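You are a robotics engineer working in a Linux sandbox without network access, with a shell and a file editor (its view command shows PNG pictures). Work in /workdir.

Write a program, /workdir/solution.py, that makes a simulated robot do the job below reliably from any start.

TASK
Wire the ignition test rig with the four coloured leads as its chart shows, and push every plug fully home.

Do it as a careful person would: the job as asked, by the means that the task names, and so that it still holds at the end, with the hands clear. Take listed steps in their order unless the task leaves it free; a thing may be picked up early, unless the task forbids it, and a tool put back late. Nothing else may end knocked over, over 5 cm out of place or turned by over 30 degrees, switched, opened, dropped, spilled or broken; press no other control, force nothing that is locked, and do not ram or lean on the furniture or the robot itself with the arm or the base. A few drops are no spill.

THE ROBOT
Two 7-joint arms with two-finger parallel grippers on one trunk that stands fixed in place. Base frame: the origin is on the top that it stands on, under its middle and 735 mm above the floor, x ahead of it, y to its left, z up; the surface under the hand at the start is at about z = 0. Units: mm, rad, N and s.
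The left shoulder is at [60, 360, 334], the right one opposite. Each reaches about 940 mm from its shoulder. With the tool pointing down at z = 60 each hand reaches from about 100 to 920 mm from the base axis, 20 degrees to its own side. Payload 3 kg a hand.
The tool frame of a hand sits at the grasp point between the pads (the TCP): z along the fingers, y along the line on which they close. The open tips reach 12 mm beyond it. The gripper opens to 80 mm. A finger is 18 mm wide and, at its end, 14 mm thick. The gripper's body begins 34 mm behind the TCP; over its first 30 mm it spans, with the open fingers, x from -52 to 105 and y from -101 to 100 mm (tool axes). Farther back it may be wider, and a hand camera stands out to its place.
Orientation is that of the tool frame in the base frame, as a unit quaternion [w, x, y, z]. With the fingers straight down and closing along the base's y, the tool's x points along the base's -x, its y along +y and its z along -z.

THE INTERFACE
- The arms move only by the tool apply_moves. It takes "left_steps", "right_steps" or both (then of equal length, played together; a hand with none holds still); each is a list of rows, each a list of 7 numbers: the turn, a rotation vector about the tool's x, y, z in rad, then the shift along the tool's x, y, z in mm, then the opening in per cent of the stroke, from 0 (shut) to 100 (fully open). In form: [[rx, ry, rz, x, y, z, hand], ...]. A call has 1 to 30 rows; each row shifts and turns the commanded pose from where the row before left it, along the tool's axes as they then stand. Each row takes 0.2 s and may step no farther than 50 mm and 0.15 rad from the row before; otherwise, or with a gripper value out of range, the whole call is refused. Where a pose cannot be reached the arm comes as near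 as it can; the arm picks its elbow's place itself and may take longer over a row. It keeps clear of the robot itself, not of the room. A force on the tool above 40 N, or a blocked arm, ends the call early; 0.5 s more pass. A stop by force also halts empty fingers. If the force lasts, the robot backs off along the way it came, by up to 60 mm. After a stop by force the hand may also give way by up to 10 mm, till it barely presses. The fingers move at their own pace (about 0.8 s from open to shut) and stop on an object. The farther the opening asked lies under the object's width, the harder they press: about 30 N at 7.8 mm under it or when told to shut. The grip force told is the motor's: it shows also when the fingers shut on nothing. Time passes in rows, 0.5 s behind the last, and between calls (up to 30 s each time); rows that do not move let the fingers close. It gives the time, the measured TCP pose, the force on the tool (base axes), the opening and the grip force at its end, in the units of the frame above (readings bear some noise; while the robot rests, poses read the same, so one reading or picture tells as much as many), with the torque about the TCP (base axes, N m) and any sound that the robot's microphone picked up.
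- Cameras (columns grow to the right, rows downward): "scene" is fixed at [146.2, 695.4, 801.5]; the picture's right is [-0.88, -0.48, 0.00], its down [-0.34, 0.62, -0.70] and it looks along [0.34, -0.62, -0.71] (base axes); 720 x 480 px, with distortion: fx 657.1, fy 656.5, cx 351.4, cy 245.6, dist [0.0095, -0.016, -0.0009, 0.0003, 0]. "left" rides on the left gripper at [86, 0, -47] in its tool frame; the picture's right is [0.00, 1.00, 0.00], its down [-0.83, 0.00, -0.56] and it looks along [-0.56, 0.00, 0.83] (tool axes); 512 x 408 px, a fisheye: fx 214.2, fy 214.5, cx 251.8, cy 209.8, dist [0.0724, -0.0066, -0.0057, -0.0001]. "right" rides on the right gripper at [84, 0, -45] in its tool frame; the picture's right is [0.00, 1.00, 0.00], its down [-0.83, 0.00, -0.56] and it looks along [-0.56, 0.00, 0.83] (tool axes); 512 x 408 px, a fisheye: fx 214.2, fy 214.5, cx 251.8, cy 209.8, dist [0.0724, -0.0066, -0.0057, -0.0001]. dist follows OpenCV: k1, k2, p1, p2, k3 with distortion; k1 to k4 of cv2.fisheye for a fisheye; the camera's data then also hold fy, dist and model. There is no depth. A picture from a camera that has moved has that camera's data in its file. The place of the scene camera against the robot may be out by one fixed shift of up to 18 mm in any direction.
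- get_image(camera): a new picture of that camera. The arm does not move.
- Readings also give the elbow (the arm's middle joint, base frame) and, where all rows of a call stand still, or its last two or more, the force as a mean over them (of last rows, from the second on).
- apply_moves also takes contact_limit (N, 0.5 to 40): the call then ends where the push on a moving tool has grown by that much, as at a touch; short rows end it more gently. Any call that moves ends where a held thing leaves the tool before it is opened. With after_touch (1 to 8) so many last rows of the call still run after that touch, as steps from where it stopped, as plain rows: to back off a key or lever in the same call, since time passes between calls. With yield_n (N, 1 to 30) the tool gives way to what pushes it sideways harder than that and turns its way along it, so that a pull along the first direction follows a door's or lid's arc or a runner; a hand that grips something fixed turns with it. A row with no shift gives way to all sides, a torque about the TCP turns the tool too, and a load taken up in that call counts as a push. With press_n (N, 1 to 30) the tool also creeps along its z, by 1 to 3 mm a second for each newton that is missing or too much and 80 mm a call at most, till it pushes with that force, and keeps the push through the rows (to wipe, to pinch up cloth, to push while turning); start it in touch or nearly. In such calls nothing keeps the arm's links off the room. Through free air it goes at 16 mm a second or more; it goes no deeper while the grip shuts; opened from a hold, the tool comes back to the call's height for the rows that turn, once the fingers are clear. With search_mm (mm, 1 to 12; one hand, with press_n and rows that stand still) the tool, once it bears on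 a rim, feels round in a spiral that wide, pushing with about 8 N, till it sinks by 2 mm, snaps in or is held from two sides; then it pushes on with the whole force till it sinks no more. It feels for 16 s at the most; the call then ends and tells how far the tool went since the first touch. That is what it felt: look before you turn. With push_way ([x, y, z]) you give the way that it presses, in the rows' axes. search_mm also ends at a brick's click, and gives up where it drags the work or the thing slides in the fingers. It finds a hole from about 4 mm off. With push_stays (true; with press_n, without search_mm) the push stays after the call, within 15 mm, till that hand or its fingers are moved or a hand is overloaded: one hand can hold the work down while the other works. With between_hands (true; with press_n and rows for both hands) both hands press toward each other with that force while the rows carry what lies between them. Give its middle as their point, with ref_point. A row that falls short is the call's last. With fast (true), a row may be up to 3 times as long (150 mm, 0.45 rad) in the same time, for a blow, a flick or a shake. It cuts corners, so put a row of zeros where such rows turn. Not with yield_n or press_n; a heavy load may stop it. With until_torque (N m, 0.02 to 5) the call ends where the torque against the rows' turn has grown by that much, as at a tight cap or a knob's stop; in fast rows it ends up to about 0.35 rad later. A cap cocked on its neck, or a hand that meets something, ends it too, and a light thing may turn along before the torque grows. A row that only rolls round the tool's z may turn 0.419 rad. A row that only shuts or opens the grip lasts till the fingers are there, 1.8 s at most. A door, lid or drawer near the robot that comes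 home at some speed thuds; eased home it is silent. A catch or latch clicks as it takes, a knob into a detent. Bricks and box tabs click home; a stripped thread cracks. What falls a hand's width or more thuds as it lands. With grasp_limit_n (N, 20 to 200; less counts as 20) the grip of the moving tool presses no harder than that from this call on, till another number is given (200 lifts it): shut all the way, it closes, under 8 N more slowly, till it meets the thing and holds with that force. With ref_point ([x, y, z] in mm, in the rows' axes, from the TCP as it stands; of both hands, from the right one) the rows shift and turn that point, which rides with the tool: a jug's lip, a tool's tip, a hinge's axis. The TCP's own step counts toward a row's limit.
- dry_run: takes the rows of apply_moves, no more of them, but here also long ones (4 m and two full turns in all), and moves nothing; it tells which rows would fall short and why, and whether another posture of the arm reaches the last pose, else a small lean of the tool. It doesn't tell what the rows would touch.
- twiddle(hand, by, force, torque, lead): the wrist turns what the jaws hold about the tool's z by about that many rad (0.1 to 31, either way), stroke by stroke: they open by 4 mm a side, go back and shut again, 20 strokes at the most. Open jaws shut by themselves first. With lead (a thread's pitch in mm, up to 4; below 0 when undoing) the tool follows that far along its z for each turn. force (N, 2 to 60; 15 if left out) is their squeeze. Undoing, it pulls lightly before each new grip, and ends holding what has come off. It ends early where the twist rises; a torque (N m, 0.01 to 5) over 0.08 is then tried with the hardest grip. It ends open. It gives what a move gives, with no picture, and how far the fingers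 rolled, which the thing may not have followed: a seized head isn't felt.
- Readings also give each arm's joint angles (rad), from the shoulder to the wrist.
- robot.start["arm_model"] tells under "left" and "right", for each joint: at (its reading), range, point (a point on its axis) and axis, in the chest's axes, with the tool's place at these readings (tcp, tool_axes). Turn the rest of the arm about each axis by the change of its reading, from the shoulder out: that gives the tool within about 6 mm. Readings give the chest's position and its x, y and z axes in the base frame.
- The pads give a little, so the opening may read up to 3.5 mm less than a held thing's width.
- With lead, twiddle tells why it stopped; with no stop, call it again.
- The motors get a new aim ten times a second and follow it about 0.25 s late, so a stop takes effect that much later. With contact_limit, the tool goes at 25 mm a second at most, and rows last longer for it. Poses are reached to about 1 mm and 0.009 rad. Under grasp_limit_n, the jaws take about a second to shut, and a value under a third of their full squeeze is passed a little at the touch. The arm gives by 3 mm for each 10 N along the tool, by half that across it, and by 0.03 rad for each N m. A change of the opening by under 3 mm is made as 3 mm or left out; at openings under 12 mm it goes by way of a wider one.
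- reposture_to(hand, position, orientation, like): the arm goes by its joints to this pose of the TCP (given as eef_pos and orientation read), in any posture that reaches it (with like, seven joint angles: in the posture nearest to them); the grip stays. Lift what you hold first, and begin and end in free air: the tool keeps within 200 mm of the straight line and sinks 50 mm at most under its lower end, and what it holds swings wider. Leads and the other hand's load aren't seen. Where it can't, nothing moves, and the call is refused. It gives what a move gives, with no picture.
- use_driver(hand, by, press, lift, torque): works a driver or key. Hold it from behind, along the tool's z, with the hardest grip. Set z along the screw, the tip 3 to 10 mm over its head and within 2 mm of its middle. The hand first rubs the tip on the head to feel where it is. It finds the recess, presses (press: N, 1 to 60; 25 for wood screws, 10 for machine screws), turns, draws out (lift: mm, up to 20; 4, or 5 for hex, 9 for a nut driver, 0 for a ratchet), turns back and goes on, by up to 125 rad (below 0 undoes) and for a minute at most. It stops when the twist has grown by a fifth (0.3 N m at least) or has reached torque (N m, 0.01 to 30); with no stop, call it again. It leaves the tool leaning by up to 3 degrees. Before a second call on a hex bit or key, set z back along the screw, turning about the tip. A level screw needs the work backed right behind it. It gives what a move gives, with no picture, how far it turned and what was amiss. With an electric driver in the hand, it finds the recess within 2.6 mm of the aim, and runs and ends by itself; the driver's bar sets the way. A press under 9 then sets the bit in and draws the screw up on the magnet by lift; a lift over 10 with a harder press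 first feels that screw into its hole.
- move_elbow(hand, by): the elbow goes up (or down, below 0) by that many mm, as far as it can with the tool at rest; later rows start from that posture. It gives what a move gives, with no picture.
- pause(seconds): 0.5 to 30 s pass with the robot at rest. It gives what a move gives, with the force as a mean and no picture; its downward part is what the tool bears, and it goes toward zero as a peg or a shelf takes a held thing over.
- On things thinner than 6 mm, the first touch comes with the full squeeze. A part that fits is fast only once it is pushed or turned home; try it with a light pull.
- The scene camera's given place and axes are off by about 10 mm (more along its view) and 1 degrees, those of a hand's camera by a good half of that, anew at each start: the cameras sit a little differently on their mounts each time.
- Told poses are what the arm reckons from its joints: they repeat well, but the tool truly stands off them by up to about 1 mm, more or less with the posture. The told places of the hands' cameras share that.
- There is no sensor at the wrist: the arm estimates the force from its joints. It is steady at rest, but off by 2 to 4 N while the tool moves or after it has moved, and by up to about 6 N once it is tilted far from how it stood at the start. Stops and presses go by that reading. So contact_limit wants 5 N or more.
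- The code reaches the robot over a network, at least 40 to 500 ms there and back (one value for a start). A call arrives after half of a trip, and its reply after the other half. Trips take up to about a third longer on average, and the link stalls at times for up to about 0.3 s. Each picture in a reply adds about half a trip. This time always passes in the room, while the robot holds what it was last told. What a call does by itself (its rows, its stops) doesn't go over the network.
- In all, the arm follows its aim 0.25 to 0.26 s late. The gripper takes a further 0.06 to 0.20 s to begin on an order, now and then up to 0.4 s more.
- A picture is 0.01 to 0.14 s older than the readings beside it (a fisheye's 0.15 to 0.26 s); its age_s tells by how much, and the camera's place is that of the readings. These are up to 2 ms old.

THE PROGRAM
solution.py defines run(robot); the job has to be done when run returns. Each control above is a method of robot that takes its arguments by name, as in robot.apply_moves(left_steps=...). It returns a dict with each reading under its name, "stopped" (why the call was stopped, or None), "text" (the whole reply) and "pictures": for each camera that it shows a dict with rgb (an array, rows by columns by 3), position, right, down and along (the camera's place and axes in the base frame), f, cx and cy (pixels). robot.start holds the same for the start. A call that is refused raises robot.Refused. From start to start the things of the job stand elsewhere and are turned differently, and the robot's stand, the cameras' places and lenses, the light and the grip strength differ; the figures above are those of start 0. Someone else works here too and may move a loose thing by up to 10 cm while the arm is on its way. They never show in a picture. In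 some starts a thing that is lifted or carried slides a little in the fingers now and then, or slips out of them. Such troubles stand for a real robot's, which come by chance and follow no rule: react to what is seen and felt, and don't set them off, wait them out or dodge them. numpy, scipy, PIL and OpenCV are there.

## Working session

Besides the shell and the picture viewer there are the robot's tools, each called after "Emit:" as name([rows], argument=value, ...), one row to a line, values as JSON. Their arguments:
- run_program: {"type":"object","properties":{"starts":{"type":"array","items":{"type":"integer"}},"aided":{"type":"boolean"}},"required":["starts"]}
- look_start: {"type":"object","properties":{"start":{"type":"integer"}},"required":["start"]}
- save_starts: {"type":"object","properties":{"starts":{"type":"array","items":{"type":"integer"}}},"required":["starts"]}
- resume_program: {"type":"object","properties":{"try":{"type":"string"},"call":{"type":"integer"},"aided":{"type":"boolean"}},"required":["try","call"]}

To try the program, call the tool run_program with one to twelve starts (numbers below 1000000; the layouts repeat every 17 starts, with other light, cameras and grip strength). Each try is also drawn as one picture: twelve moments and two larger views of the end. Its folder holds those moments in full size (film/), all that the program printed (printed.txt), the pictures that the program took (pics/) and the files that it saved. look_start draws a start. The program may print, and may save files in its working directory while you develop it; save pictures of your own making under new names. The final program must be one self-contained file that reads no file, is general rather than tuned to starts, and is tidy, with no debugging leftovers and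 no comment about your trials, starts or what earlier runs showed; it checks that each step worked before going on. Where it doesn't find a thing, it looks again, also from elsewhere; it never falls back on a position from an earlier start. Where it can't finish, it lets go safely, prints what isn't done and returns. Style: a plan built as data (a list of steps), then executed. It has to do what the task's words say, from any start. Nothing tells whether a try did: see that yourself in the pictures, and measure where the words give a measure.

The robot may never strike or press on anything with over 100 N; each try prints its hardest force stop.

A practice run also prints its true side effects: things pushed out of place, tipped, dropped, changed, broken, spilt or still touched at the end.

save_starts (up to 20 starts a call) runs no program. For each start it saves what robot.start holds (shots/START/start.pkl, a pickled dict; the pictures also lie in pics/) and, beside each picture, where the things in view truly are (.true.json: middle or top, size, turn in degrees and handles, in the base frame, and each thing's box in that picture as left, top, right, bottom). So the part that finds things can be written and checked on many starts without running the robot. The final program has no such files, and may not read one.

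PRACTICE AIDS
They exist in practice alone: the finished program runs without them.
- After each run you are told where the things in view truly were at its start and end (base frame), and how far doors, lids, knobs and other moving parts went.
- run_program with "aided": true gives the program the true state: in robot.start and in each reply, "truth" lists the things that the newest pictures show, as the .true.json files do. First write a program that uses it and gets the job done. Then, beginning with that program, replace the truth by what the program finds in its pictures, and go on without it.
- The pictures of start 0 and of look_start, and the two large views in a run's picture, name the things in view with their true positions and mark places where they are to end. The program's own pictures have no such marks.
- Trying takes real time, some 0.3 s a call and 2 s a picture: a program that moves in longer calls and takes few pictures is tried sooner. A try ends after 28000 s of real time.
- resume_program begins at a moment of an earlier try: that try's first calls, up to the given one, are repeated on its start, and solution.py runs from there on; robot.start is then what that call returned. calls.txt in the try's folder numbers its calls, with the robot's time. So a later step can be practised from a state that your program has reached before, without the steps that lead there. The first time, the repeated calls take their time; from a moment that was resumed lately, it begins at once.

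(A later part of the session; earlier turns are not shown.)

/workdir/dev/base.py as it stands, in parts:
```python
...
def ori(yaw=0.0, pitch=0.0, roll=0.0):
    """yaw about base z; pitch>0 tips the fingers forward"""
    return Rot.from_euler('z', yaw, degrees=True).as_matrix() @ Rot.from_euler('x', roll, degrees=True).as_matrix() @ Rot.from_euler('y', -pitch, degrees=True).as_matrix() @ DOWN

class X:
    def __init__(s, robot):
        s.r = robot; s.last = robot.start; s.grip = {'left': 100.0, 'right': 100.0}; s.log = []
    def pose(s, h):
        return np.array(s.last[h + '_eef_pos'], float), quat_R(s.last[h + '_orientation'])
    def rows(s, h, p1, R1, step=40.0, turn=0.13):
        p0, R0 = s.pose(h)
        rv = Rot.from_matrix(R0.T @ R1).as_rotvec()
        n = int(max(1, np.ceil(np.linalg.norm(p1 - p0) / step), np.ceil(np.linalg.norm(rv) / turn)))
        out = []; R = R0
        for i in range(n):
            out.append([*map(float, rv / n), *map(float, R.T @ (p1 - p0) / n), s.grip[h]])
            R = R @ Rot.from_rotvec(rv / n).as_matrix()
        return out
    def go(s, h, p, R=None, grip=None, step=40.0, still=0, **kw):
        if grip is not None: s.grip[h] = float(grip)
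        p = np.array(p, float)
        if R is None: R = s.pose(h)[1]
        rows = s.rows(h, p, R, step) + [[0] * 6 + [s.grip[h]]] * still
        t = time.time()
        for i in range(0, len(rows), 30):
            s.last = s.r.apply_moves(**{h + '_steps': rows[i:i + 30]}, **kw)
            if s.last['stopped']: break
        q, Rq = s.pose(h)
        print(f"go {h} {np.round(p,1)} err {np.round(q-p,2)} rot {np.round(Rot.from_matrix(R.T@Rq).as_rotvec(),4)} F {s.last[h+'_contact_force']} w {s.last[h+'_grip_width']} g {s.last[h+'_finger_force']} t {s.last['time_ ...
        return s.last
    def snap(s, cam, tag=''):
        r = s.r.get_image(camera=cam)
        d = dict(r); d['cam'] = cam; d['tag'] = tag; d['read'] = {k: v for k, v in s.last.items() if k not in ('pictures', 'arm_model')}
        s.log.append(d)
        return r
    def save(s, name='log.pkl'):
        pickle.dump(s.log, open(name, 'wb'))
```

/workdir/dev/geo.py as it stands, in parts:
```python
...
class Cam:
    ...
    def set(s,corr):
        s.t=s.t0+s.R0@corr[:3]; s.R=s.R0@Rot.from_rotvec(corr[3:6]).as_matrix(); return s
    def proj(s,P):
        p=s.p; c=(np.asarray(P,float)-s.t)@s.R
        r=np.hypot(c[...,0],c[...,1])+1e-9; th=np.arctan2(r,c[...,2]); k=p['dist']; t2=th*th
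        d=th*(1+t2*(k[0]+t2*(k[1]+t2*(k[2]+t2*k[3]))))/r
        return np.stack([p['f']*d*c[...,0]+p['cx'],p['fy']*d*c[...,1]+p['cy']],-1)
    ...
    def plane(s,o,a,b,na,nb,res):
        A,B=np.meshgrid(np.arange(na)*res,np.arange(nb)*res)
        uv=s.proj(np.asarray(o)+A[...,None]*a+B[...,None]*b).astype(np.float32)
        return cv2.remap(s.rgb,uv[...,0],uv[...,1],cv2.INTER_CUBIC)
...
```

View /workdir/pics/m.png

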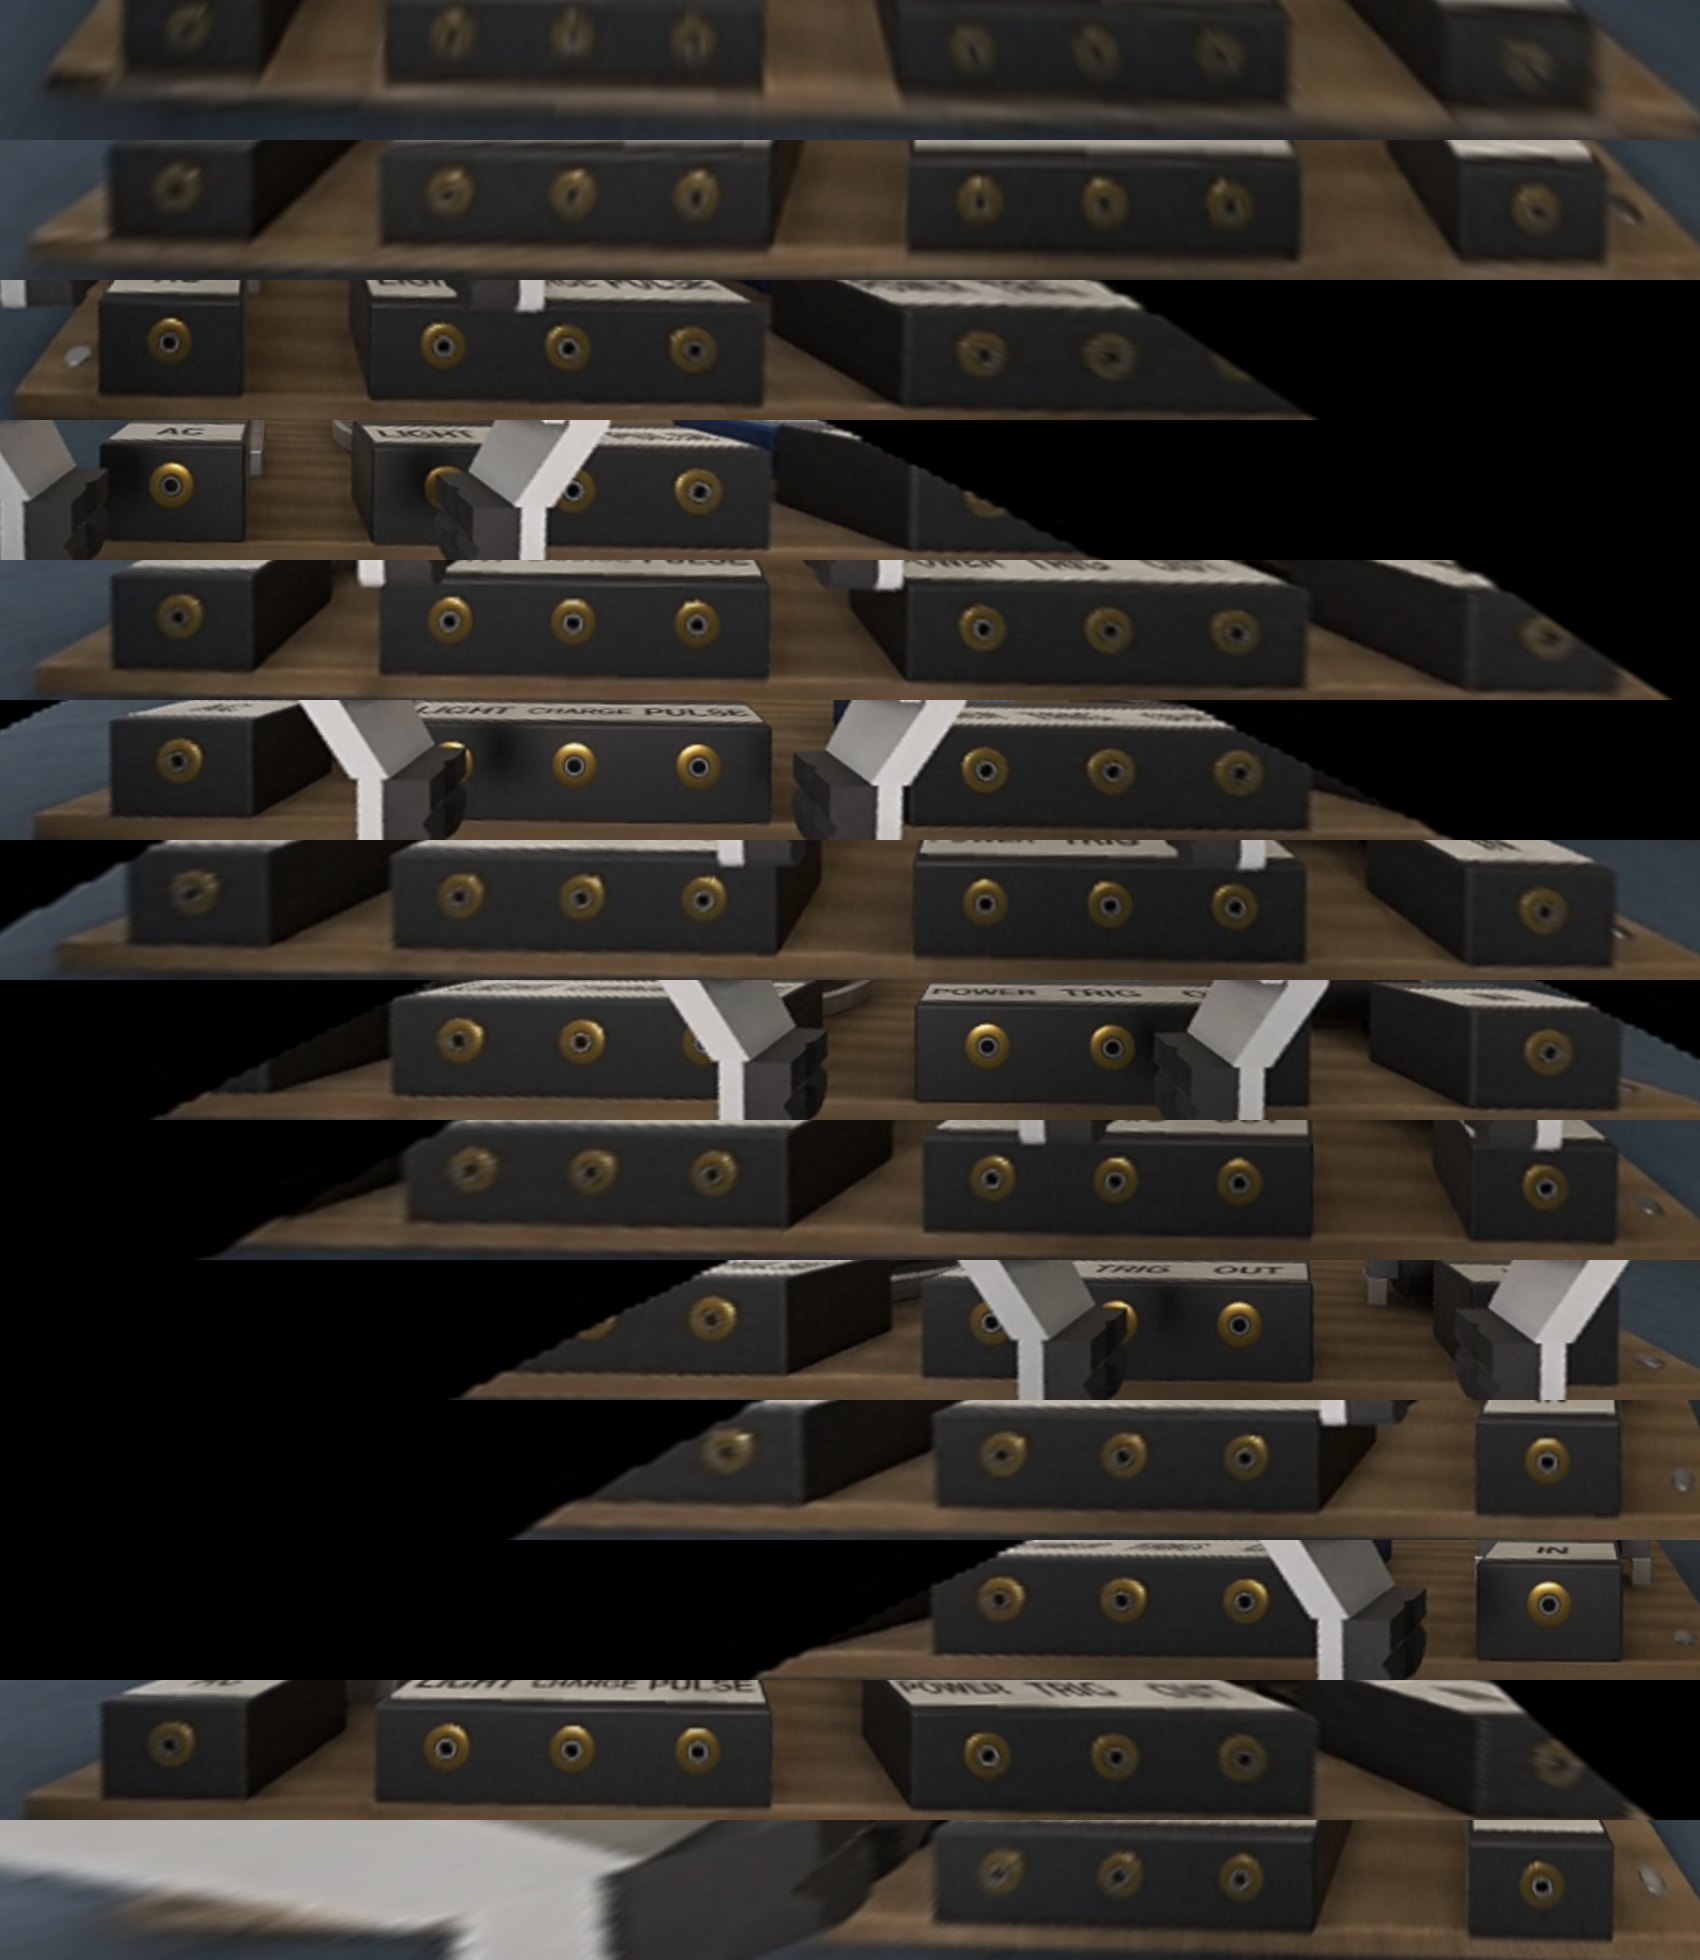

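```bash
cd /workdir; cat > dev/ba1.py <<'EOF'
import sys; sys.path.insert(0,'dev')
from geo import *
from PIL import Image
np.set_printoptions(precision=3,suppress=True,linewidth=150)
L=pickle.load(open('runs/002_start0/log.pkl','rb'))
C=[Cam(l['pictures']['left']) for l in L if l['cam']=='left']
S=np.array([[413,330-u/3,60-v/3] for u,v in [(170,62),(446,64),(572,65),(697,66),(986,68),(1112,69),(1239,70),(1548,71)]])
res=0.25
def tmpl(blur):
    n=40; g=np.arange(-n,n+1)*res; r=np.hypot(*np.meshgrid(g,g))
    t=((r>3.4)&(r<7.2)).astype(np.float32)
    return cv2.GaussianBlur(t,(0,0),blur/res)
def ring(c,P,w=7):
    h=10+w; n=int(2*h/res)+1
    o=P+np.array([0,h,h]); im=c.plane(o,np.array([0,-1,0]),np.array([0,0,-1]),n,n,res).astype(np.float32)
    y=(im[...,0]+im[...,1]-2*im[...,2])/(im.sum(-1)+30)
    m=cv2.matchTemplate(y,tmpl(0.6),cv2.TM_CCOEFF_NORMED)
    i,j=np.unravel_index(m.argmax(),m.shape)
    if min(i,j)<1 or max(i,j)>m.shape[0]-2: return None,0
    di=.5*(m[i-1,j]-m[i+1,j])/(m[i-1,j]-2*m[i,j]+m[i+1,j]); dj=.5*(m[i,j-1]-m[i,j+1])/(m[i,j-1]-2*m[i,j]+m[i,j+1])
    Q=o+np.array([0,-(j+dj+40)*res,-(i+di+40)*res])
    return c.proj(Q),m[i,j]
corr=np.zeros(6)
for it in range(2):
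    obs=[]
    for i,c in enumerate(C):
        c.set(corr); row=[]
        for k,P in enumerate(S):
            uv,s=ring(c,P); row.append(s)
            if s>0.85: obs.append((i,k,uv))
        if it: print(i,np.array(row))
    def f(x):
        for c in C:c.set(x[:6])
        return np.concatenate([C[i].proj(x[6:].reshape(-1,3)[k])-uv for i,k,uv in obs])
    r=least_squares(f,np.r_[corr,S.ravel()],loss='soft_l1',f_scale=.4)
    corr=r.x[:6];S=r.x[6:].reshape(-1,3)
    print(len(obs),'rms',r.fun.std(),corr[:3],np.degrees(corr[3:])); print(S)
    print('sd',np.sqrt(np.diag(np.linalg.inv(r.jac.T@r.jac)))[:9]*r.fun.std())
print(np.linalg.norm(np.diff(S,axis=0),axis=1))
e=r.fun.reshape(-1,2)
for i in range(len(C)):
    m=np.array([o[0]==i for o in obs]); 
    if m.any(): print(i,m.sum(),e[m].mean(0),e[m].std(0))
pickle.dump((corr,S),open('dev/s0.pkl','wb'))
EOF
python3 dev/ba1.py
```

```text
63 rms 0.33448135441137733 [ 1.294 -3.248  5.581] [ 0.589 -0.333 -0.583]
[[ 415.322  275.231   29.294]
 [ 415.083  182.335   29.369]
 [ 414.893  140.361   29.393]
 [ 414.643   98.321   29.592]
 [ 414.761    2.353   29.594]
 [ 414.706  -39.692   29.728]
 [ 414.795  -81.564   29.748]
 [ 414.105 -184.577   30.159]]
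sd [0.234 0.412 0.274 0.002 0.001 0.001 0.41  0.275 0.427]
0 [0.648 0.668 0.664 0.685 0.69  0.674 0.634 0.594]
1 [0.62  0.684 0.658 0.696 0.71  0.687 0.72  0.642]
2 [0.647 0.689 0.709 0.741 0.784 0.764 0.739 0.705]
3 [0.872 0.889 0.874 0.856 0.739 0.667 0.381 0.   ]
4 [0.902 0.65  0.74  0.865 0.458 0.    0.    0.   ]
5 [0.845 0.887 0.908 0.905 0.868 0.832 0.786 0.719]
6 [0.851 0.627 0.927 0.926 0.886 0.854 0.816 0.   ]
7 [0.671 0.803 0.85  0.875 0.886 0.876 0.875 0.814]
8 [0.181 0.822 0.88  0.598 0.918 0.904 0.289 0.85 ]
9 [0.    0.66  0.683 0.782 0.871 0.881 0.88  0.882]
10 [0.    0.    0.409 0.81  0.732 0.648 0.915 0.106]
11 [0.    0.    0.166 0.659 0.766 0.82  0.852 0.906]
12 [0.    0.    0.    0.    0.801 0.843 0.871 0.927]
13 [0.    0.776 0.813 0.867 0.915 0.904 0.87  0.   ]
14 [0.854 0.89  0.897 0.874 0.768 0.422 0.24  0.462]
15 [0.811 0.896 0.912 0.92  0.878 0.854 0.809 0.721]
16 [0.741 0.829 0.859 0.853 0.823 0.778 0.726 0.68 ]
17 [0.761 0.827 0.873 0.887 0.885 0.869 0.8   0.   ]
18 [0.82  0.888 0.889 0.879 0.828 0.81  0.734 0.661]
19 [0.    0.238 0.    0.    0.765 0.815 0.858 0.903]
20 [0.    0.    0.216 0.528 0.887 0.896 0.88  0.782]
59 rms 0.35768459260716684 [ 1.247 -3.155  5.694] [ 0.634 -0.313 -0.586]
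[[ 415.602  275.284   28.979]
 [ 415.263  182.326   29.092]
 [ 414.993  140.41    29.246]
 [ 414.737   98.37    29.445]
 [ 414.8      2.317   29.502]
 [ 414.833  -39.706   29.563]
 [ 414.833  -81.568   29.617]
 [ 414.22  -184.569   29.974]]
sd [0.261 0.457 0.319 0.002 0.001 0.001 0.562 0.319 0.518]
[ 92.959  41.917  42.042  96.053  42.023  41.862 103.003]
3 4 [0.088 0.098] [0.156 0.025]
4 2 [0.431 0.097] [0.267 0.059]
5 4 [0.033 0.108] [0.171 0.062]
6 5 [0.058 0.028] [0.308 0.076]
7 5 [-0.093  0.165] [0.15  0.084]
8 3 [-0.029  0.181] [0.088 0.09 ]
9 4 [0.059 0.113] [0.177 0.164]
10 1 [-0.294 -0.003] [0. 0.]
11 2 [-0.028 -0.167] [0.081 0.107]
12 2 [0.082 0.019] [0.17  0.006]
13 4 [ 0.078 -1.028] [0.038 0.654]
14 4 [-0.177 -0.201] [0.141 0.126]
15 5 [0.612 0.31 ] [0.168 0.087]
16 2 [-0.898 -0.202] [0.095 0.019]
17 4 [-0.573 -0.077] [0.117 0.065]
18 3 [ 0.056 -0.086] [0.155 0.043]
19 2 [-0.246 -0.083] [0.042 0.134]
20 3 [ 0.093 -0.322] [0.053 0.133]
```

```bash
cd /workdir; cat > dev/t1.py <<'EOF'
import sys; sys.path.insert(0,'dev')
from geo import *
from PIL import Image
L=pickle.load(open('runs/002_start0/log.pkl','rb'))
corr,S=pickle.load(open('dev/s0.pkl','rb'))
C=[Cam(l['pictures']['left'],corr) for l in L if l['cam']=='left']
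ims=[]
for i,P,yaw in [(6,[313,139,6],-4),(6,[305,66,6],1),(8,[322,2,6],-24),(10,[311,-125,6],-17),(4,[364,209,6],8),(5,[313,139,6],-4),(1,[313,139,6],-4)]:
    a=np.array([np.cos(np.radians(yaw)),np.sin(np.radians(yaw)),0]); b=np.array([a[1],-a[0],0])
    im=C[i].plane(np.array(P)-40*a-10*b,a,b,1280,320,1/16)
    im=cv2.convertScaleAbs(im,alpha=1.5)
    for k in range(0,1280,160): im[:20,k]=255
    for k in range(0,1280,32): im[:8,k]=255
    im[160,::8]=255
    ims.append(im[:280])
Image.fromarray(np.vstack(ims)).save('pics/m.png')
EOF
python3 dev/t1.py
```

```text
(no output)
```

View /workdir/pics/m.png

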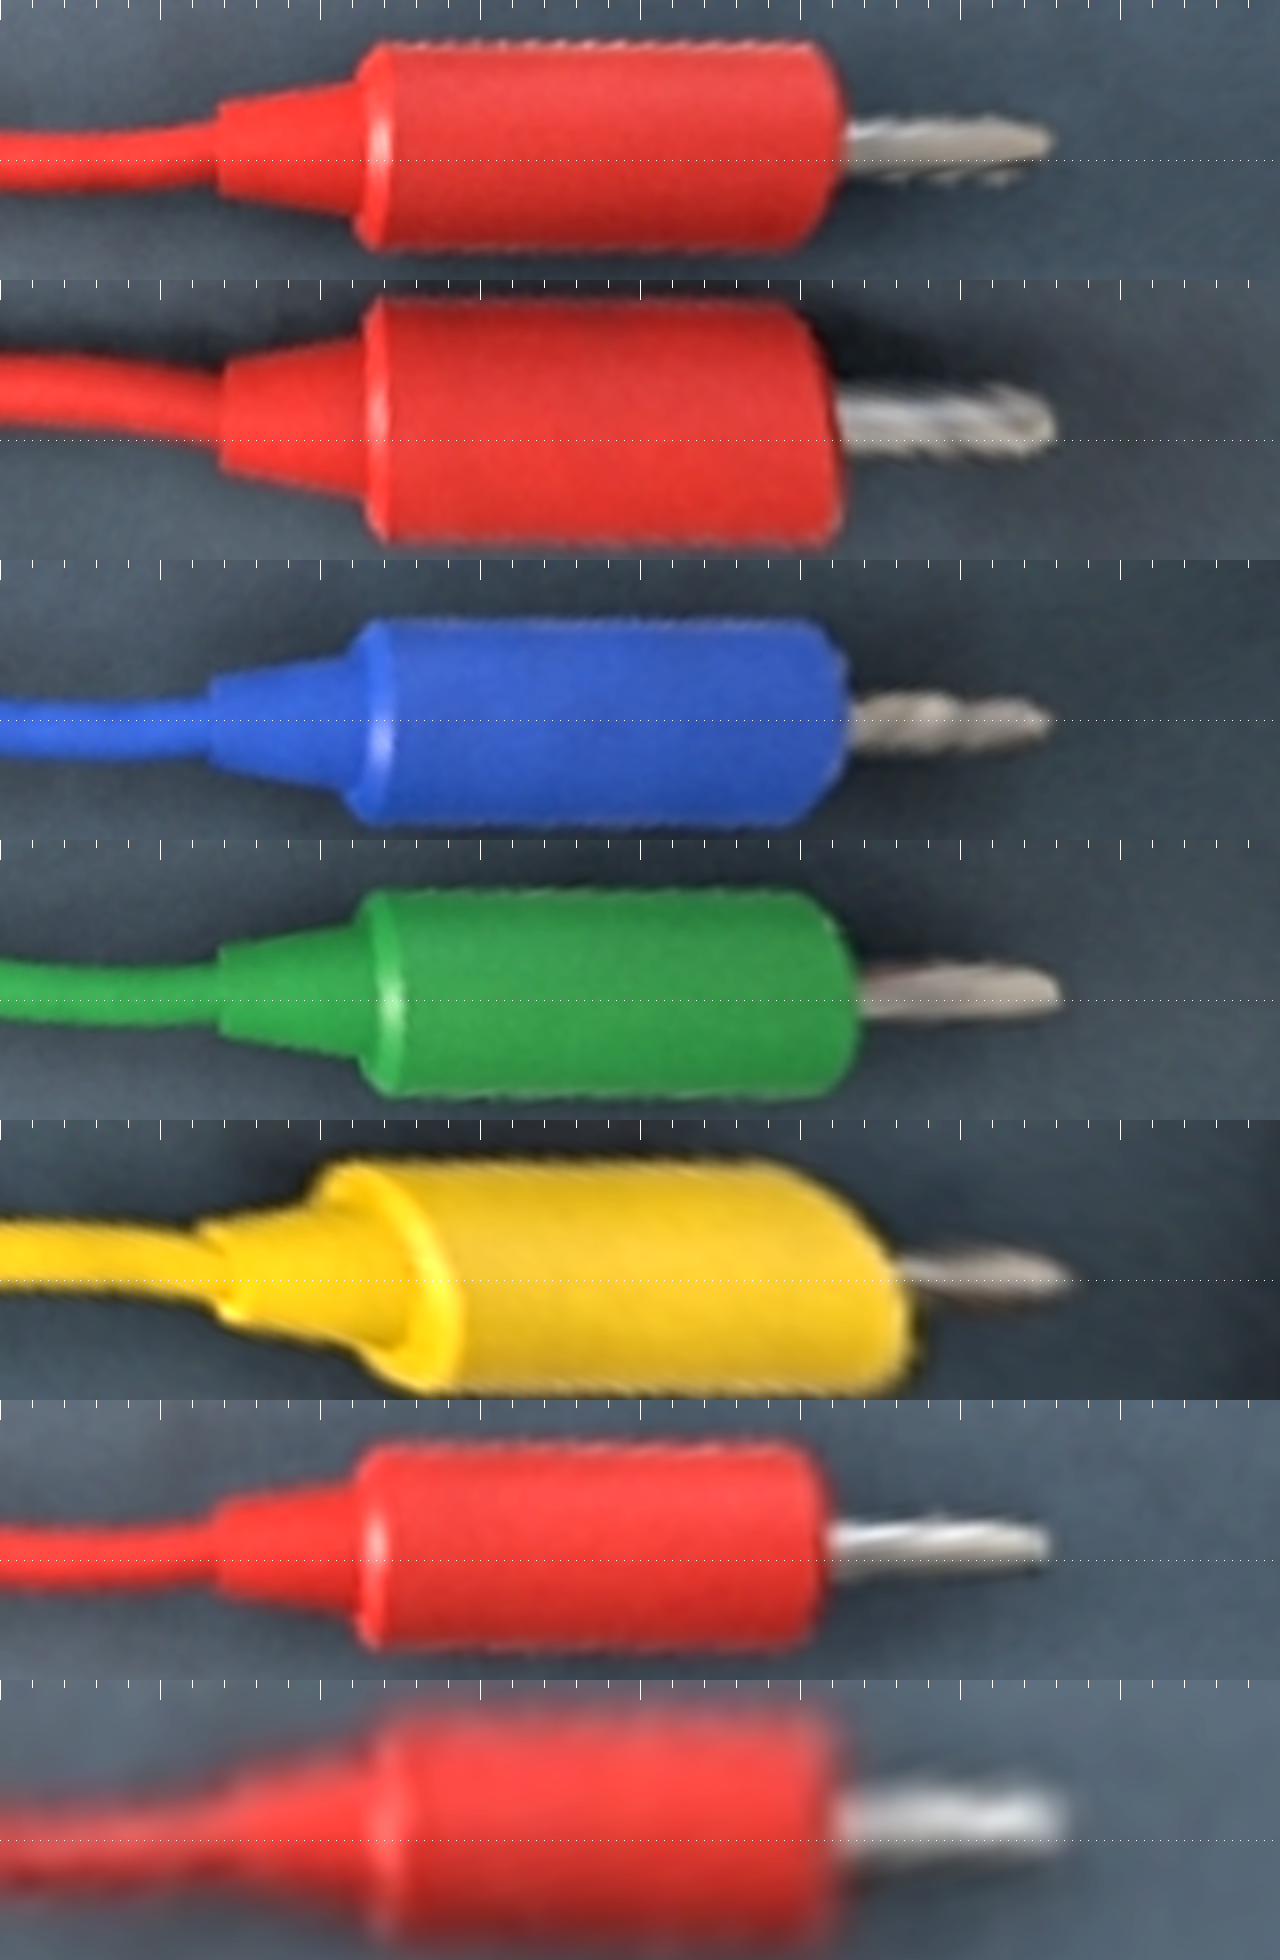

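```bash
cd /workdir; python3 - <<'EOF'
s=open('dev/base.py').read()
s=s.replace("s.log = []\n","s.log = []\n        s.cmd = {h: s.pose(h) for h in ('left', 'right')}\n")
s=s.replace("p0, R0 = s.pose(h)\n        rv","p0, R0 = s.cmd[h]\n        rv")
s=s.replace("if R is None: R = s.pose(h)[1]","if R is None: R = s.cmd[h][1]")
s=s.replace("        q, Rq = s.pose(h)\n","        q, Rq = s.pose(h)\n        s.cmd[h] = (q, Rq) if s.last['stopped'] or 'press_n' in kw else (p, R)\n")
s=s.replace("""pics {list(s.last.get('pictures',{}))} rt {time.time()-t:.1f}""","""M {s.last[h+'_moment']}""")
open('dev/base.py','w').write(s)
EOF
cat dev/base.py > solution.py; cat >> solution.py <<'EOF'

def run(robot):
    x = X(robot)
    h = 'left'
    x.go('right', [400, -400, 250], ori())
    def pick(c, yaw, z=13.5):
        a = np.array([np.cos(np.radians(yaw)), np.sin(np.radians(yaw)), 0])
        p = np.array([c[0], c[1], 0]) - 4 * a
        x.go(h, p + [0, 0, 100], ori(yaw), grip=40)
        x.go(h, p + [0, 0, 35], still=2); x.snap(h, 'above')
        x.go(h, p + [0, 0, z], still=2); x.snap(h, 'around')
        x.go(h, p + [0, 0, z], grip=0, still=3); x.snap(h, 'shut')
        x.go(h, p + [0, 0, 50], step=15, still=2); x.snap(h, 'lifted')
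    x.go(h, [380, 330, 100], ori(), grip=0, still=2); x.snap(h, 'empty shut')
    x.go(h, [370, 350, 18], ori())
    x.go(h, [370, 350, 5], step=1, contact_limit=6); print(x.last['text'])
    x.go(h, [370, 350, 60])
    pick([354, 280], 8)
    S = np.array([415.5, 275.3, 29.2])
    for d in (15, 5, 2):
        x.go(h, S + [-30 - d, 0, 7.5], ori(0), step=15, still=2); x.snap(h, 'front')
    for d in np.arange(0, 20, 1.0):
        x.go(h, S + [-30 + d, 0, 7.5], still=3)
        if d % 5 == 0: x.snap(h, 'in')
        if abs(x.last['left_contact_force'][0]) > 30: break
    x.snap(h, 'in'); x.snap('scene')
    p = x.pose(h)[0]
    x.go(h, p, grip=35, still=3); x.snap(h, 'open')
    x.go(h, p + [0, 0, 40], still=2); x.snap(h, 'up')
    x.go(h, p + [60, 0, 90], grip=100, still=2); x.snap(h, 'up')
    x.go(h, [380, 200, 150], still=2); x.snap(h, 'up')
    x.save()
EOF
```

```text
(no output)
```

Emit:
run_program(starts=[0], aided=true)

```text
start 0: the program ran to its end; ended at 55 s after 55 calls; force stops 1, the hardest at 40 N; side effects: none; picture: runs/003_start0/film.png
truly, at the start (base frame, mm): yellow patch lead middle [265.0, 231.0, 3.0]; yellow plug middle [354.0, 280.0, 6.0], turned -82.0 degrees; yellow plug middle [364.0, 209.0, 6.0], turned -82.0 degrees; red patch lead middle [214.0, 106.0, 4.0]; red plug middle [313.0, 139.0, 6.0], turned -94.0 degrees; red plug middle [305.0, 66.0, 6.0], turned -89.0 degrees; blue patch lead middle [223.0, 10.0, 4.0]; blue plug middle [322.0, 2.0, 6.0], turned -114.0 degrees; blue plug middle [297.0, -62.0, 6.0], turned -115.0 degrees; green patch lead middle [210.0, -132.0, 3.0]; green plug middle [311.0, -125.0, 6.0], turned -107.0 degrees; green plug middle [291.0, -194.0, 6.0], turned -107.0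 degrees
truly, at the end (base frame, mm): yellow patch lead middle [292.0, 248.0, 9.0]; yellow plug middle [404.0, 275.0, 30.0], turned -90.0 degrees; yellow plug middle [365.0, 208.0, 6.0], turned -84.0 degrees; red patch lead middle [214.0, 106.0, 4.0]; red plug middle [313.0, 139.0, 6.0], turned -94.0 degrees; red plug middle [305.0, 66.0, 6.0], turned -89.0 degrees; blue patch lead middle [223.0, 10.0, 4.0]; blue plug middle [322.0, 2.0, 6.0], turned -114.0 degrees; blue plug middle [297.0, -62.0, 6.0], turned -115.0 degrees; green patch lead middle [210.0, -132.0, 3.0]; green plug middle [311.0, -125.0, 6.0], turned -107.0 degrees; green plug middle [291.0, -194.0, 6.0], turned -107.0 degrees
.5 275.3  36.7] err [-1.5 -0.9  1. ] rot [0.002 0.002 0.004] F [-4.6, -3.9, -1.2] w 11.4 g 30.0 t 32.2 stop None M [-0.24, -0.2, -0.18]
go left [393.5 275.3  36.7] err [-1.6 -1.1  0.8] rot [0.002 0.    0.002] F [-4.9, -2.8, 0.5] w 11.4 g 29.4 t 33.6 stop None M [-0.26, -0.31, -0.13]
go left [394.5 275.3  36.7] err [-1.7 -1.   1. ] rot [0.002 0.002 0.002] F [-5.2, -2.6, -1.2] w 11.4 g 30.0 t 35.0 stop None M [-0.25, -0.3, -0.11]
go left [395.5 275.3  36.7] err [-1.9 -1.2  0.7] rot [0.002 0.    0.004] F [-7.7, -3.8, 2.1] w 11.4 g 29.5 t 36.4 stop None M [-0.27, -0.42, -0.14]
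go left [396.5 275.3  36.7] err [-2.6 -1.2  0.8] rot [0.    0.004 0.006] F [-8.3, -4.4, 0.4] w 11.4 g 30.0 t 37.9 stop None M [-0.24, -0.34, -0.13]
go left [397.5 275.3  36.7] err [-3.2 -0.8  0.9] rot [0.    0.006 0.006] F [-9.4, -4.6, 1.2] w 11.4 g 30.2 t 39.2 stop None M [-0.24, -0.36, -0.11]
go left [398.5 275.3  36.7] err [-3.2 -1.2  0.8] rot [0.    0.004 0.004] F [-11.7, -3.7, 3.7] w 11.4 g 29.9 t 40.6 stop None M [-0.18, -0.44, -0.08]
go left [399.5 275.3  36.7] err [-4.1 -1.2  0.9] rot [0.    0.006 0.004] F [-13.1, -3.8, 2.1] w 11.4 g 29.9 t 42.0 stop None M [-0.2, -0.38, -0.07]
go left [400.5 275.3  36.7] err [-3.3 -0.9  0.9] rot [0.    0.004 0.006] F [-11.1, -4.9, 3.0] w 11.4 g 29.9 t 43.4 stop None M [-0.15, -0.36, -0.1]
go left [401.5 275.3  36.7] err [-3.4 -1.1  0.7] rot [0.    0.006 0.004] F [-11.3, -4.1, 0.6] w 11.4 g 30.0 t 44.9 stop None M [-0.15, -0.3, -0.06]
go left [402.5 275.3  36.7] err [-3.4 -1.   0.9] rot [0.    0.004 0.004] F [-11.1, -3.6, 3.0] w 11.4 g 29.8 t 46.3 stop None M [-0.14, -0.35, -0.04]
go left [403.5 275.3  36.7] err [-3.8 -1.2  0.9] rot [0.    0.006 0.004] F [-11.7, -4.0, 0.8] w 11.4 g 30.2 t 47.7 stop None M [-0.14, -0.3, -0.07]
go left [404.5 275.3  36.7] err [-4.8 -1.2  0.9] rot [0.    0.006 0.004] F [-14.2, -3.9, 3.9] w 11.4 g 29.6 t 49.1 stop None M [-0.13, -0.33, -0.06]
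go left [399.7 274.1  37.6] err [-0.3 -0.2  0.2] rot [0.    0.006 0.004] F [-1.9, 0.5, -2.4] w 28.4 g 0.0 t 50.7 stop None M [-0.13, -0.2, 0.04]
go left [399.7 274.1  77.6] err [0.  0.  0.4] rot [-0.002  0.006  0.004] F [-1.0, 0.5, -2.5] w 28.4 g 0.1 t 52.0 stop None M [-0.1, -0.23, -0.05]
go left [459.7 274.1 127.6] err [-0.3 -0.3  0.5] rot [-0.002  0.006  0.004] F [-1.5, 0.8, -2.6] w 80.0 g 0.0 t 53.6 stop None M [-0.16, -0.2, -0.09]
go left [380. 200. 150.] err [-0.4  0.2  0.6] rot [-0.004  0.004  0.004] F [-0.1, 0.3, -2.7] w 80.0 g 0.1 t 55.3 stop None M [-0.04, 0.04, -0.2]
```

```bash
cd /workdir; grep -v "^left_j\|^right\|^chest\|elbow" runs/003_start0/printed.txt | head -42 | cut -c1-330; cat > dev/mont.py <<'EOF'
import pickle,sys,numpy as np
from PIL import Image, ImageDraw
L=pickle.load(open(sys.argv[1],'rb')); idx=eval(sys.argv[2]); crop=eval(sys.argv[3]) if len(sys.argv)>3 else (0,0,512,408); z=float(sys.argv[4]) if len(sys.argv)>4 else 1
w,h=int((crop[2]-crop[0])*z),int((crop[3]-crop[1])*z); n=max(1,1600//w); idx=list(idx)
W=Image.new('RGB',(w*min(n,len(idx)),h*((len(idx)+n-1)//n)))
for k,i in enumerate(idx):
    a=L[i]['pictures'][L[i]['cam']]['rgb']
    if L[i]['cam']!='scene': a=a[::-1,::-1]
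    im=Image.fromarray(a).crop(crop).resize((w,h),Image.BICUBIC); ImageDraw.Draw(im).text((3,3),f"{i} {L[i]['tag']}",fill=(255,255,0))
    W.paste(im,(w*(k%n),h*(k//n)))
W.save('pics/m.png')
EOF
python3 dev/mont.py runs/003_start0/log.pkl "[0,1,2,3,4,5,6,7,8,9,12,14]" "(190,30,323,170)" 3
```

```text
go right [ 400. -400.  250.] err [-0.7  0.  -0.2] rot [-0.002 -0.004 -0.002] F [1.3, 0.5, -0.5] w 80.0 g 0.0 t 2.0 stop None M [0.06, 0.29, -0.02]
go left [380. 330. 100.] err [-0.4  0.2 -0.1] rot [-0.002  0.    -0.002] F [-0.3, -0.4, -0.7] w 0.0 g 23.6 t 4.6 stop None M [0.03, -0.12, 0.07]
go left [370. 350.  18.] err [0.4 0.3 0. ] rot [ 0.002  0.    -0.002] F [-1.7, 0.4, -0.6] w 0.0 g 23.3 t 5.9 stop None M [-0.09, -0.22, -0.11]
go left [370. 350.   5.] err [0.5 0.2 8. ] rot [ 0.002 -0.002 -0.002] F [-1.9, 0.1, -2.3] w 0.0 g 0.1 t 7.9 stop stopped in row 8 (left hand): the force on the tool passed its limit at 40 N (the readings are from after the stop); the commanded pose is now the measured one M [0.11, -0.29, -0.02]
time_s: 7.9
left_eef_pos: [370.5, 350.2, 13.0]
left_orientation: [0.001, -0.001, 1.0, -0.001]
left_contact_force: [-1.9, 0.1, -2.3]
left_moment: [0.11, -0.29, -0.02]
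left_grip_width: 0.0
left_finger_force: 0.1
left joints allow a turn about the tool's z of: [4.712, -2.967]
stops so far: 1, the hardest at 40 N
stopped in row 8 (left hand): the force on the tool passed its limit at 40 N (the readings are from after the stop); the commanded pose is now the measured one
go left [370. 350.  60.] err [-1.1  0.1  0.1] rot [-0.002 -0.    -0.002] F [-1.8, 0.4, -1.4] w 0.0 g 0.1 t 9.0 stop None M [-0.1, -0.2, -0.1]
go left [350.  279.4 100. ] err [-0.74  0.36  0.4 ] rot [ 0.0001 -0.002   0.0016] F [-2.2, -0.5, -2.7] w 32.0 g 0.1 t 10.2 stop None M [0.11, -0.22, -0.09]
go left [350.  279.4  35. ] err [-0.74  0.26  0.6 ] rot [ 0.002   0.0001 -0.0026] F [-1.2, -0.4, -1.8] w 32.0 g 0.0 t 11.6 stop None M [-0.1, -0.25, 0.02]
go left [350.  279.4  13.5] err [-0.34  0.36  0.2 ] rot [ 0.004   0.0003 -0.0026] F [-0.5, -0.1, -1.9] w 32.0 g 0.3 t 12.9 stop None M [-0.12, 0.01, 0.06]
go left [350.  279.4  13.5] err [-0.44  0.46  0.2 ] rot [ 0.004   0.0003 -0.0026] F [-0.8, -0.1, -1.9] w 11.4 g 30.0 t 14.8 stop None M [-0.12, -0.02, 0.06]
go left [350.  279.4  50. ] err [-0.44 -0.34  0.6 ] rot [ 0.002   0.0001 -0.0026] F [-0.8, -0.6, -1.8] w 11.4 g 29.8 t 16.5 stop None M [-0.03, -0.16, -0.13]
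go left [370.5 275.3  36.7] err [-0.5 -0.1  0. ] rot [ 0.     0.002 -0.002] F [-1.7, -0.5, -3.2] w 11.4 g 29.4 t 18.0 stop None M [-0.06, -0.29, -0.02]
go left [380.5 275.3  36.7] err [-0.5  0.1  0.2] rot [ 0.     0.002 -0.004] F [-1.7, 0.8, -2.0] w 11.4 g 29.6 t 19.3 stop None M [-0.1, -0.25, -0.1]
go left [383.5 275.3  36.7] err [-0.5 -0.2  0.2] rot [ 0.     0.002 -0.004] F [-1.6, 0.7, -1.6] w 11.4 g 30.2 t 20.6 stop None M [-0.14, -0.15, -0.07]
go left [385.5 275.3  36.7] err [-0.1 -0.4 -0.1] rot [ 0.     0.002 -0.004] F [-0.8, -0.4, -1.2] w 11.4 g 29.9 t 22.2 stop None M [-0.08, -0.02, -0.01]
go left [386.5 275.3  36.7] err [-1.1 -0.3 -0.1] rot [0.    0.002 0.   ] F [-3.5, -1.9, -0.6] w 11.4 g 29.6 t 23.8 stop None M [-0.09, -0.04, -0.05]
go left [387.5 275.3  36.7] err [-1.7 -0.6  0.1] rot [0.    0.004 0.   ] F [-6.2, -1.9, 0.9] w 11.4 g 30.1 t 25.1 stop None M [-0.1, -0.05, -0.07]
go left [388.5 275.3  36.7] err [-2.7 -0.6  0.1] rot [0.    0.004 0.   ] F [-6.5, -1.8, 0.9] w 11.4 g 29.3 t 26.5 stop None M [-0.12, -0.06, -0.07]
go left [389.5 275.3  36.7] err [-3.5 -0.6  0.6] rot [0.    0.004 0.002] F [-9.2, -2.6, 1.6] w 11.4 g 30.0 t 27.9 stop None M [-0.13, -0.07, -0.1]
go left [390.5 275.3  36.7] err [-4.5 -0.5  0.7] rot [0.    0.004 0.004] F [-12.1, -3.9, 2.4] w 11.4 g 29.7 t 29.3 stop None M [-0.14, -0.11, -0.13]
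go left [391.5 275.3  36.7] err [-1.9 -1.   0.8] rot [0.002 0.002 0.002] F [-5.3, -3.0, -0.9] w 11.4 g 30.4 t 30.8 stop None M [-0.24, -0.19, -0.1]
go left [392.5 275.3  36.7] err [-1.5 -0.9  1. ] rot [0.002 0.002 0.004] F [-4.6, -3.9, -1.2] w 11.4 g 30.0 t 32.2 stop None M [-0.24, -0.2, -0.18]
go left [393.5 275.3  36.7] err [-1.6 -1.1  0.8] rot [0.002 0.    0.002] F [-4.9, -2.8, 0.5] w 11.4 g 29.4 t 33.6 stop None M [-0.26, -0.31, -0.13]
go left [394.5 275.3  36.7] err [-1.7 -1.   1. ] rot [0.002 0.002 0.002] F [-5.2, -2.6, -1.2] w 11.4 g 30.0 t 35.0 stop None M [-0.25, -0.3, -0.11]
go left [395.5 275.3  36.7] err [-1.9 -1.2  0.7] rot [0.002 0.    0.004] F [-7.7, -3.8, 2.1] w 11.4 g 29.5 t 36.4 stop None M [-0.27, -0.42, -0.14]
go left [396.5 275.3  36.7] err [-2.6 -1.2  0.8] rot [0.    0.004 0.006] F [-8.3, -4.4, 0.4] w 11.4 g 30.0 t 37.9 stop None M [-0.24, -0.34, -0.13]
go left [397.5 275.3  36.7] err [-3.2 -0.8  0.9] rot [0.    0.006 0.006] F [-9.4, -4.6, 1.2] w 11.4 g 30.2 t 39.2 stop None M [-0.24, -0.36, -0.11]
go left [398.5 275.3  36.7] err [-3.2 -1.2  0.8] rot [0.    0.004 0.004] F [-11.7, -3.7, 3.7] w 11.4 g 29.9 t 40.6 stop None M [-0.18, -0.44, -0.08]
go left [399.5 275.3  36.7] err [-4.1 -1.2  0.9] rot [0.    0.006 0.004] F [-13.1, -3.8, 2.1] w 11.4 g 29.9 t 42.0 stop None M [-0.2, -0.38, -0.07]
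go left [400.5 275.3  36.7] err [-3.3 -0.9  0.9] rot [0.    0.004 0.006] F [-11.1, -4.9, 3.0] w 11.4 g 29.9 t 43.4 stop None M [-0.15, -0.36, -0.1]
go left [401.5 275.3  36.7] err [-3.4 -1.1  0.7] rot [0.    0.006 0.004] F [-11.3, -4.1, 0.6] w 11.4 g 30.0 t 44.9 stop None M [-0.15, -0.3, -0.06]
go left [402.5 275.3  36.7] err [-3.4 -1.   0.9] rot [0.    0.004 0.004] F [-11.1, -3.6, 3.0] w 11.4 g 29.8 t 46.3 stop None M [-0.14, -0.35, -0.04]
go left [403.5 275.3  36.7] err [-3.8 -1.2  0.9] rot [0.    0.006 0.004] F [-11.7, -4.0, 0.8] w 11.4 g 30.2 t 47.7 stop None M [-0.14, -0.3, -0.07]
```

View /workdir/pics/m.png

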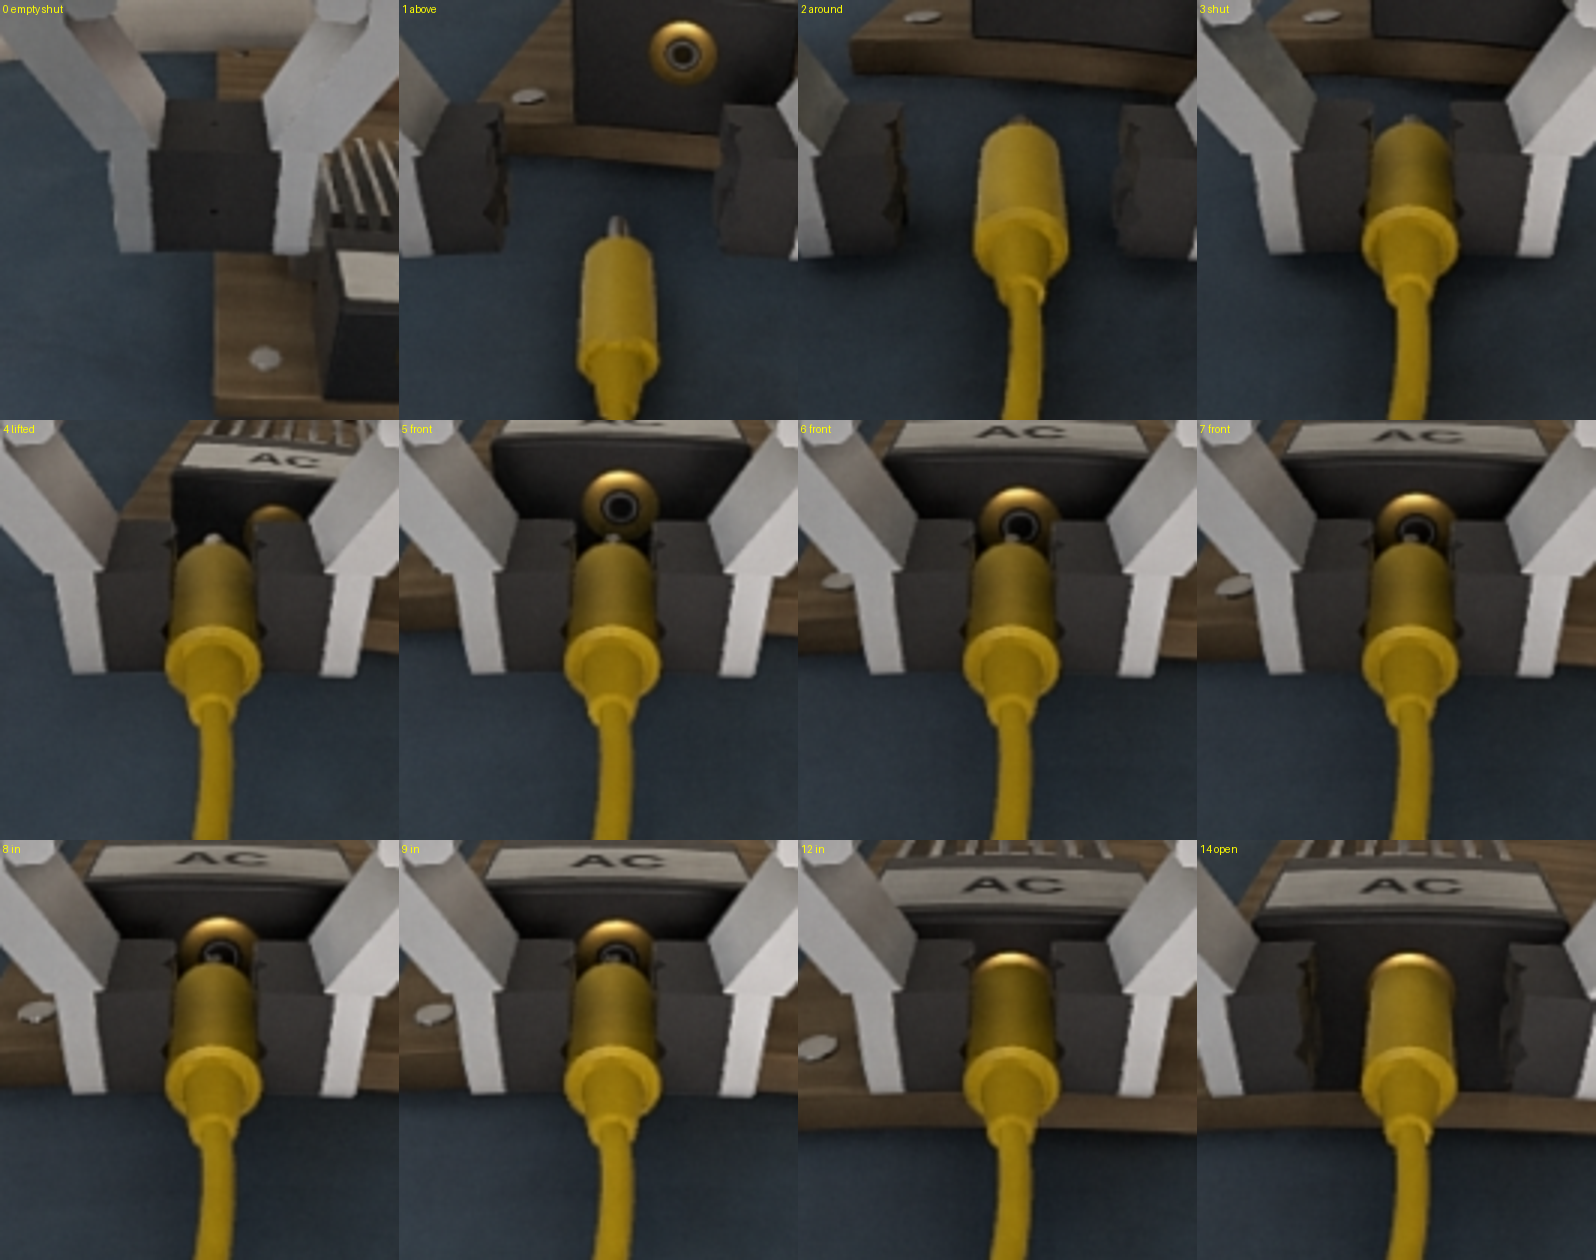

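```bash
cd /workdir; sed -i 's/^        print(f"go/        if not getattr(s,"quiet",0) or s.last["stopped"]: print(f"go/' dev/base.py; cat dev/base.py > solution.py; cat >> solution.py <<'EOF'

def run(robot):
    x = X(robot); x.quiet = 1
    for h, s in (('left', 1), ('right', -1)):
        x.go(h, [360, s * 380, 250], ori())
    for h, s in (('left', 1), ('right', -1)):
        x.go(h, [360, s * 40, 230], ori(), still=2); x.snap(h, 'survey')
        x.go(h, [370, s * 40, 250], ori(0, 42), still=2); x.snap(h, 'chart')
        y = 30 + s * 100
        x.go(h, [400, y, 110], ori(0, 25), still=2); x.snap(h, 'cal')
        x.go(h, [390, y + 40, 95], ori(40, 8), still=2); x.snap(h, 'cal')
        x.go(h, [390, y - 40, 95], ori(-40, 8), still=2); x.snap(h, 'cal')
        x.go(h, [385, y, 75], ori(0, 0), still=2); x.snap(h, 'cal')
        x.go(h, [385, y, 130], ori(0, 0), still=2); x.snap(h, 'plugs')
        x.go(h, [360, s * 380, 250], ori())
    x.save()
EOF
```

```text
(no output)
```

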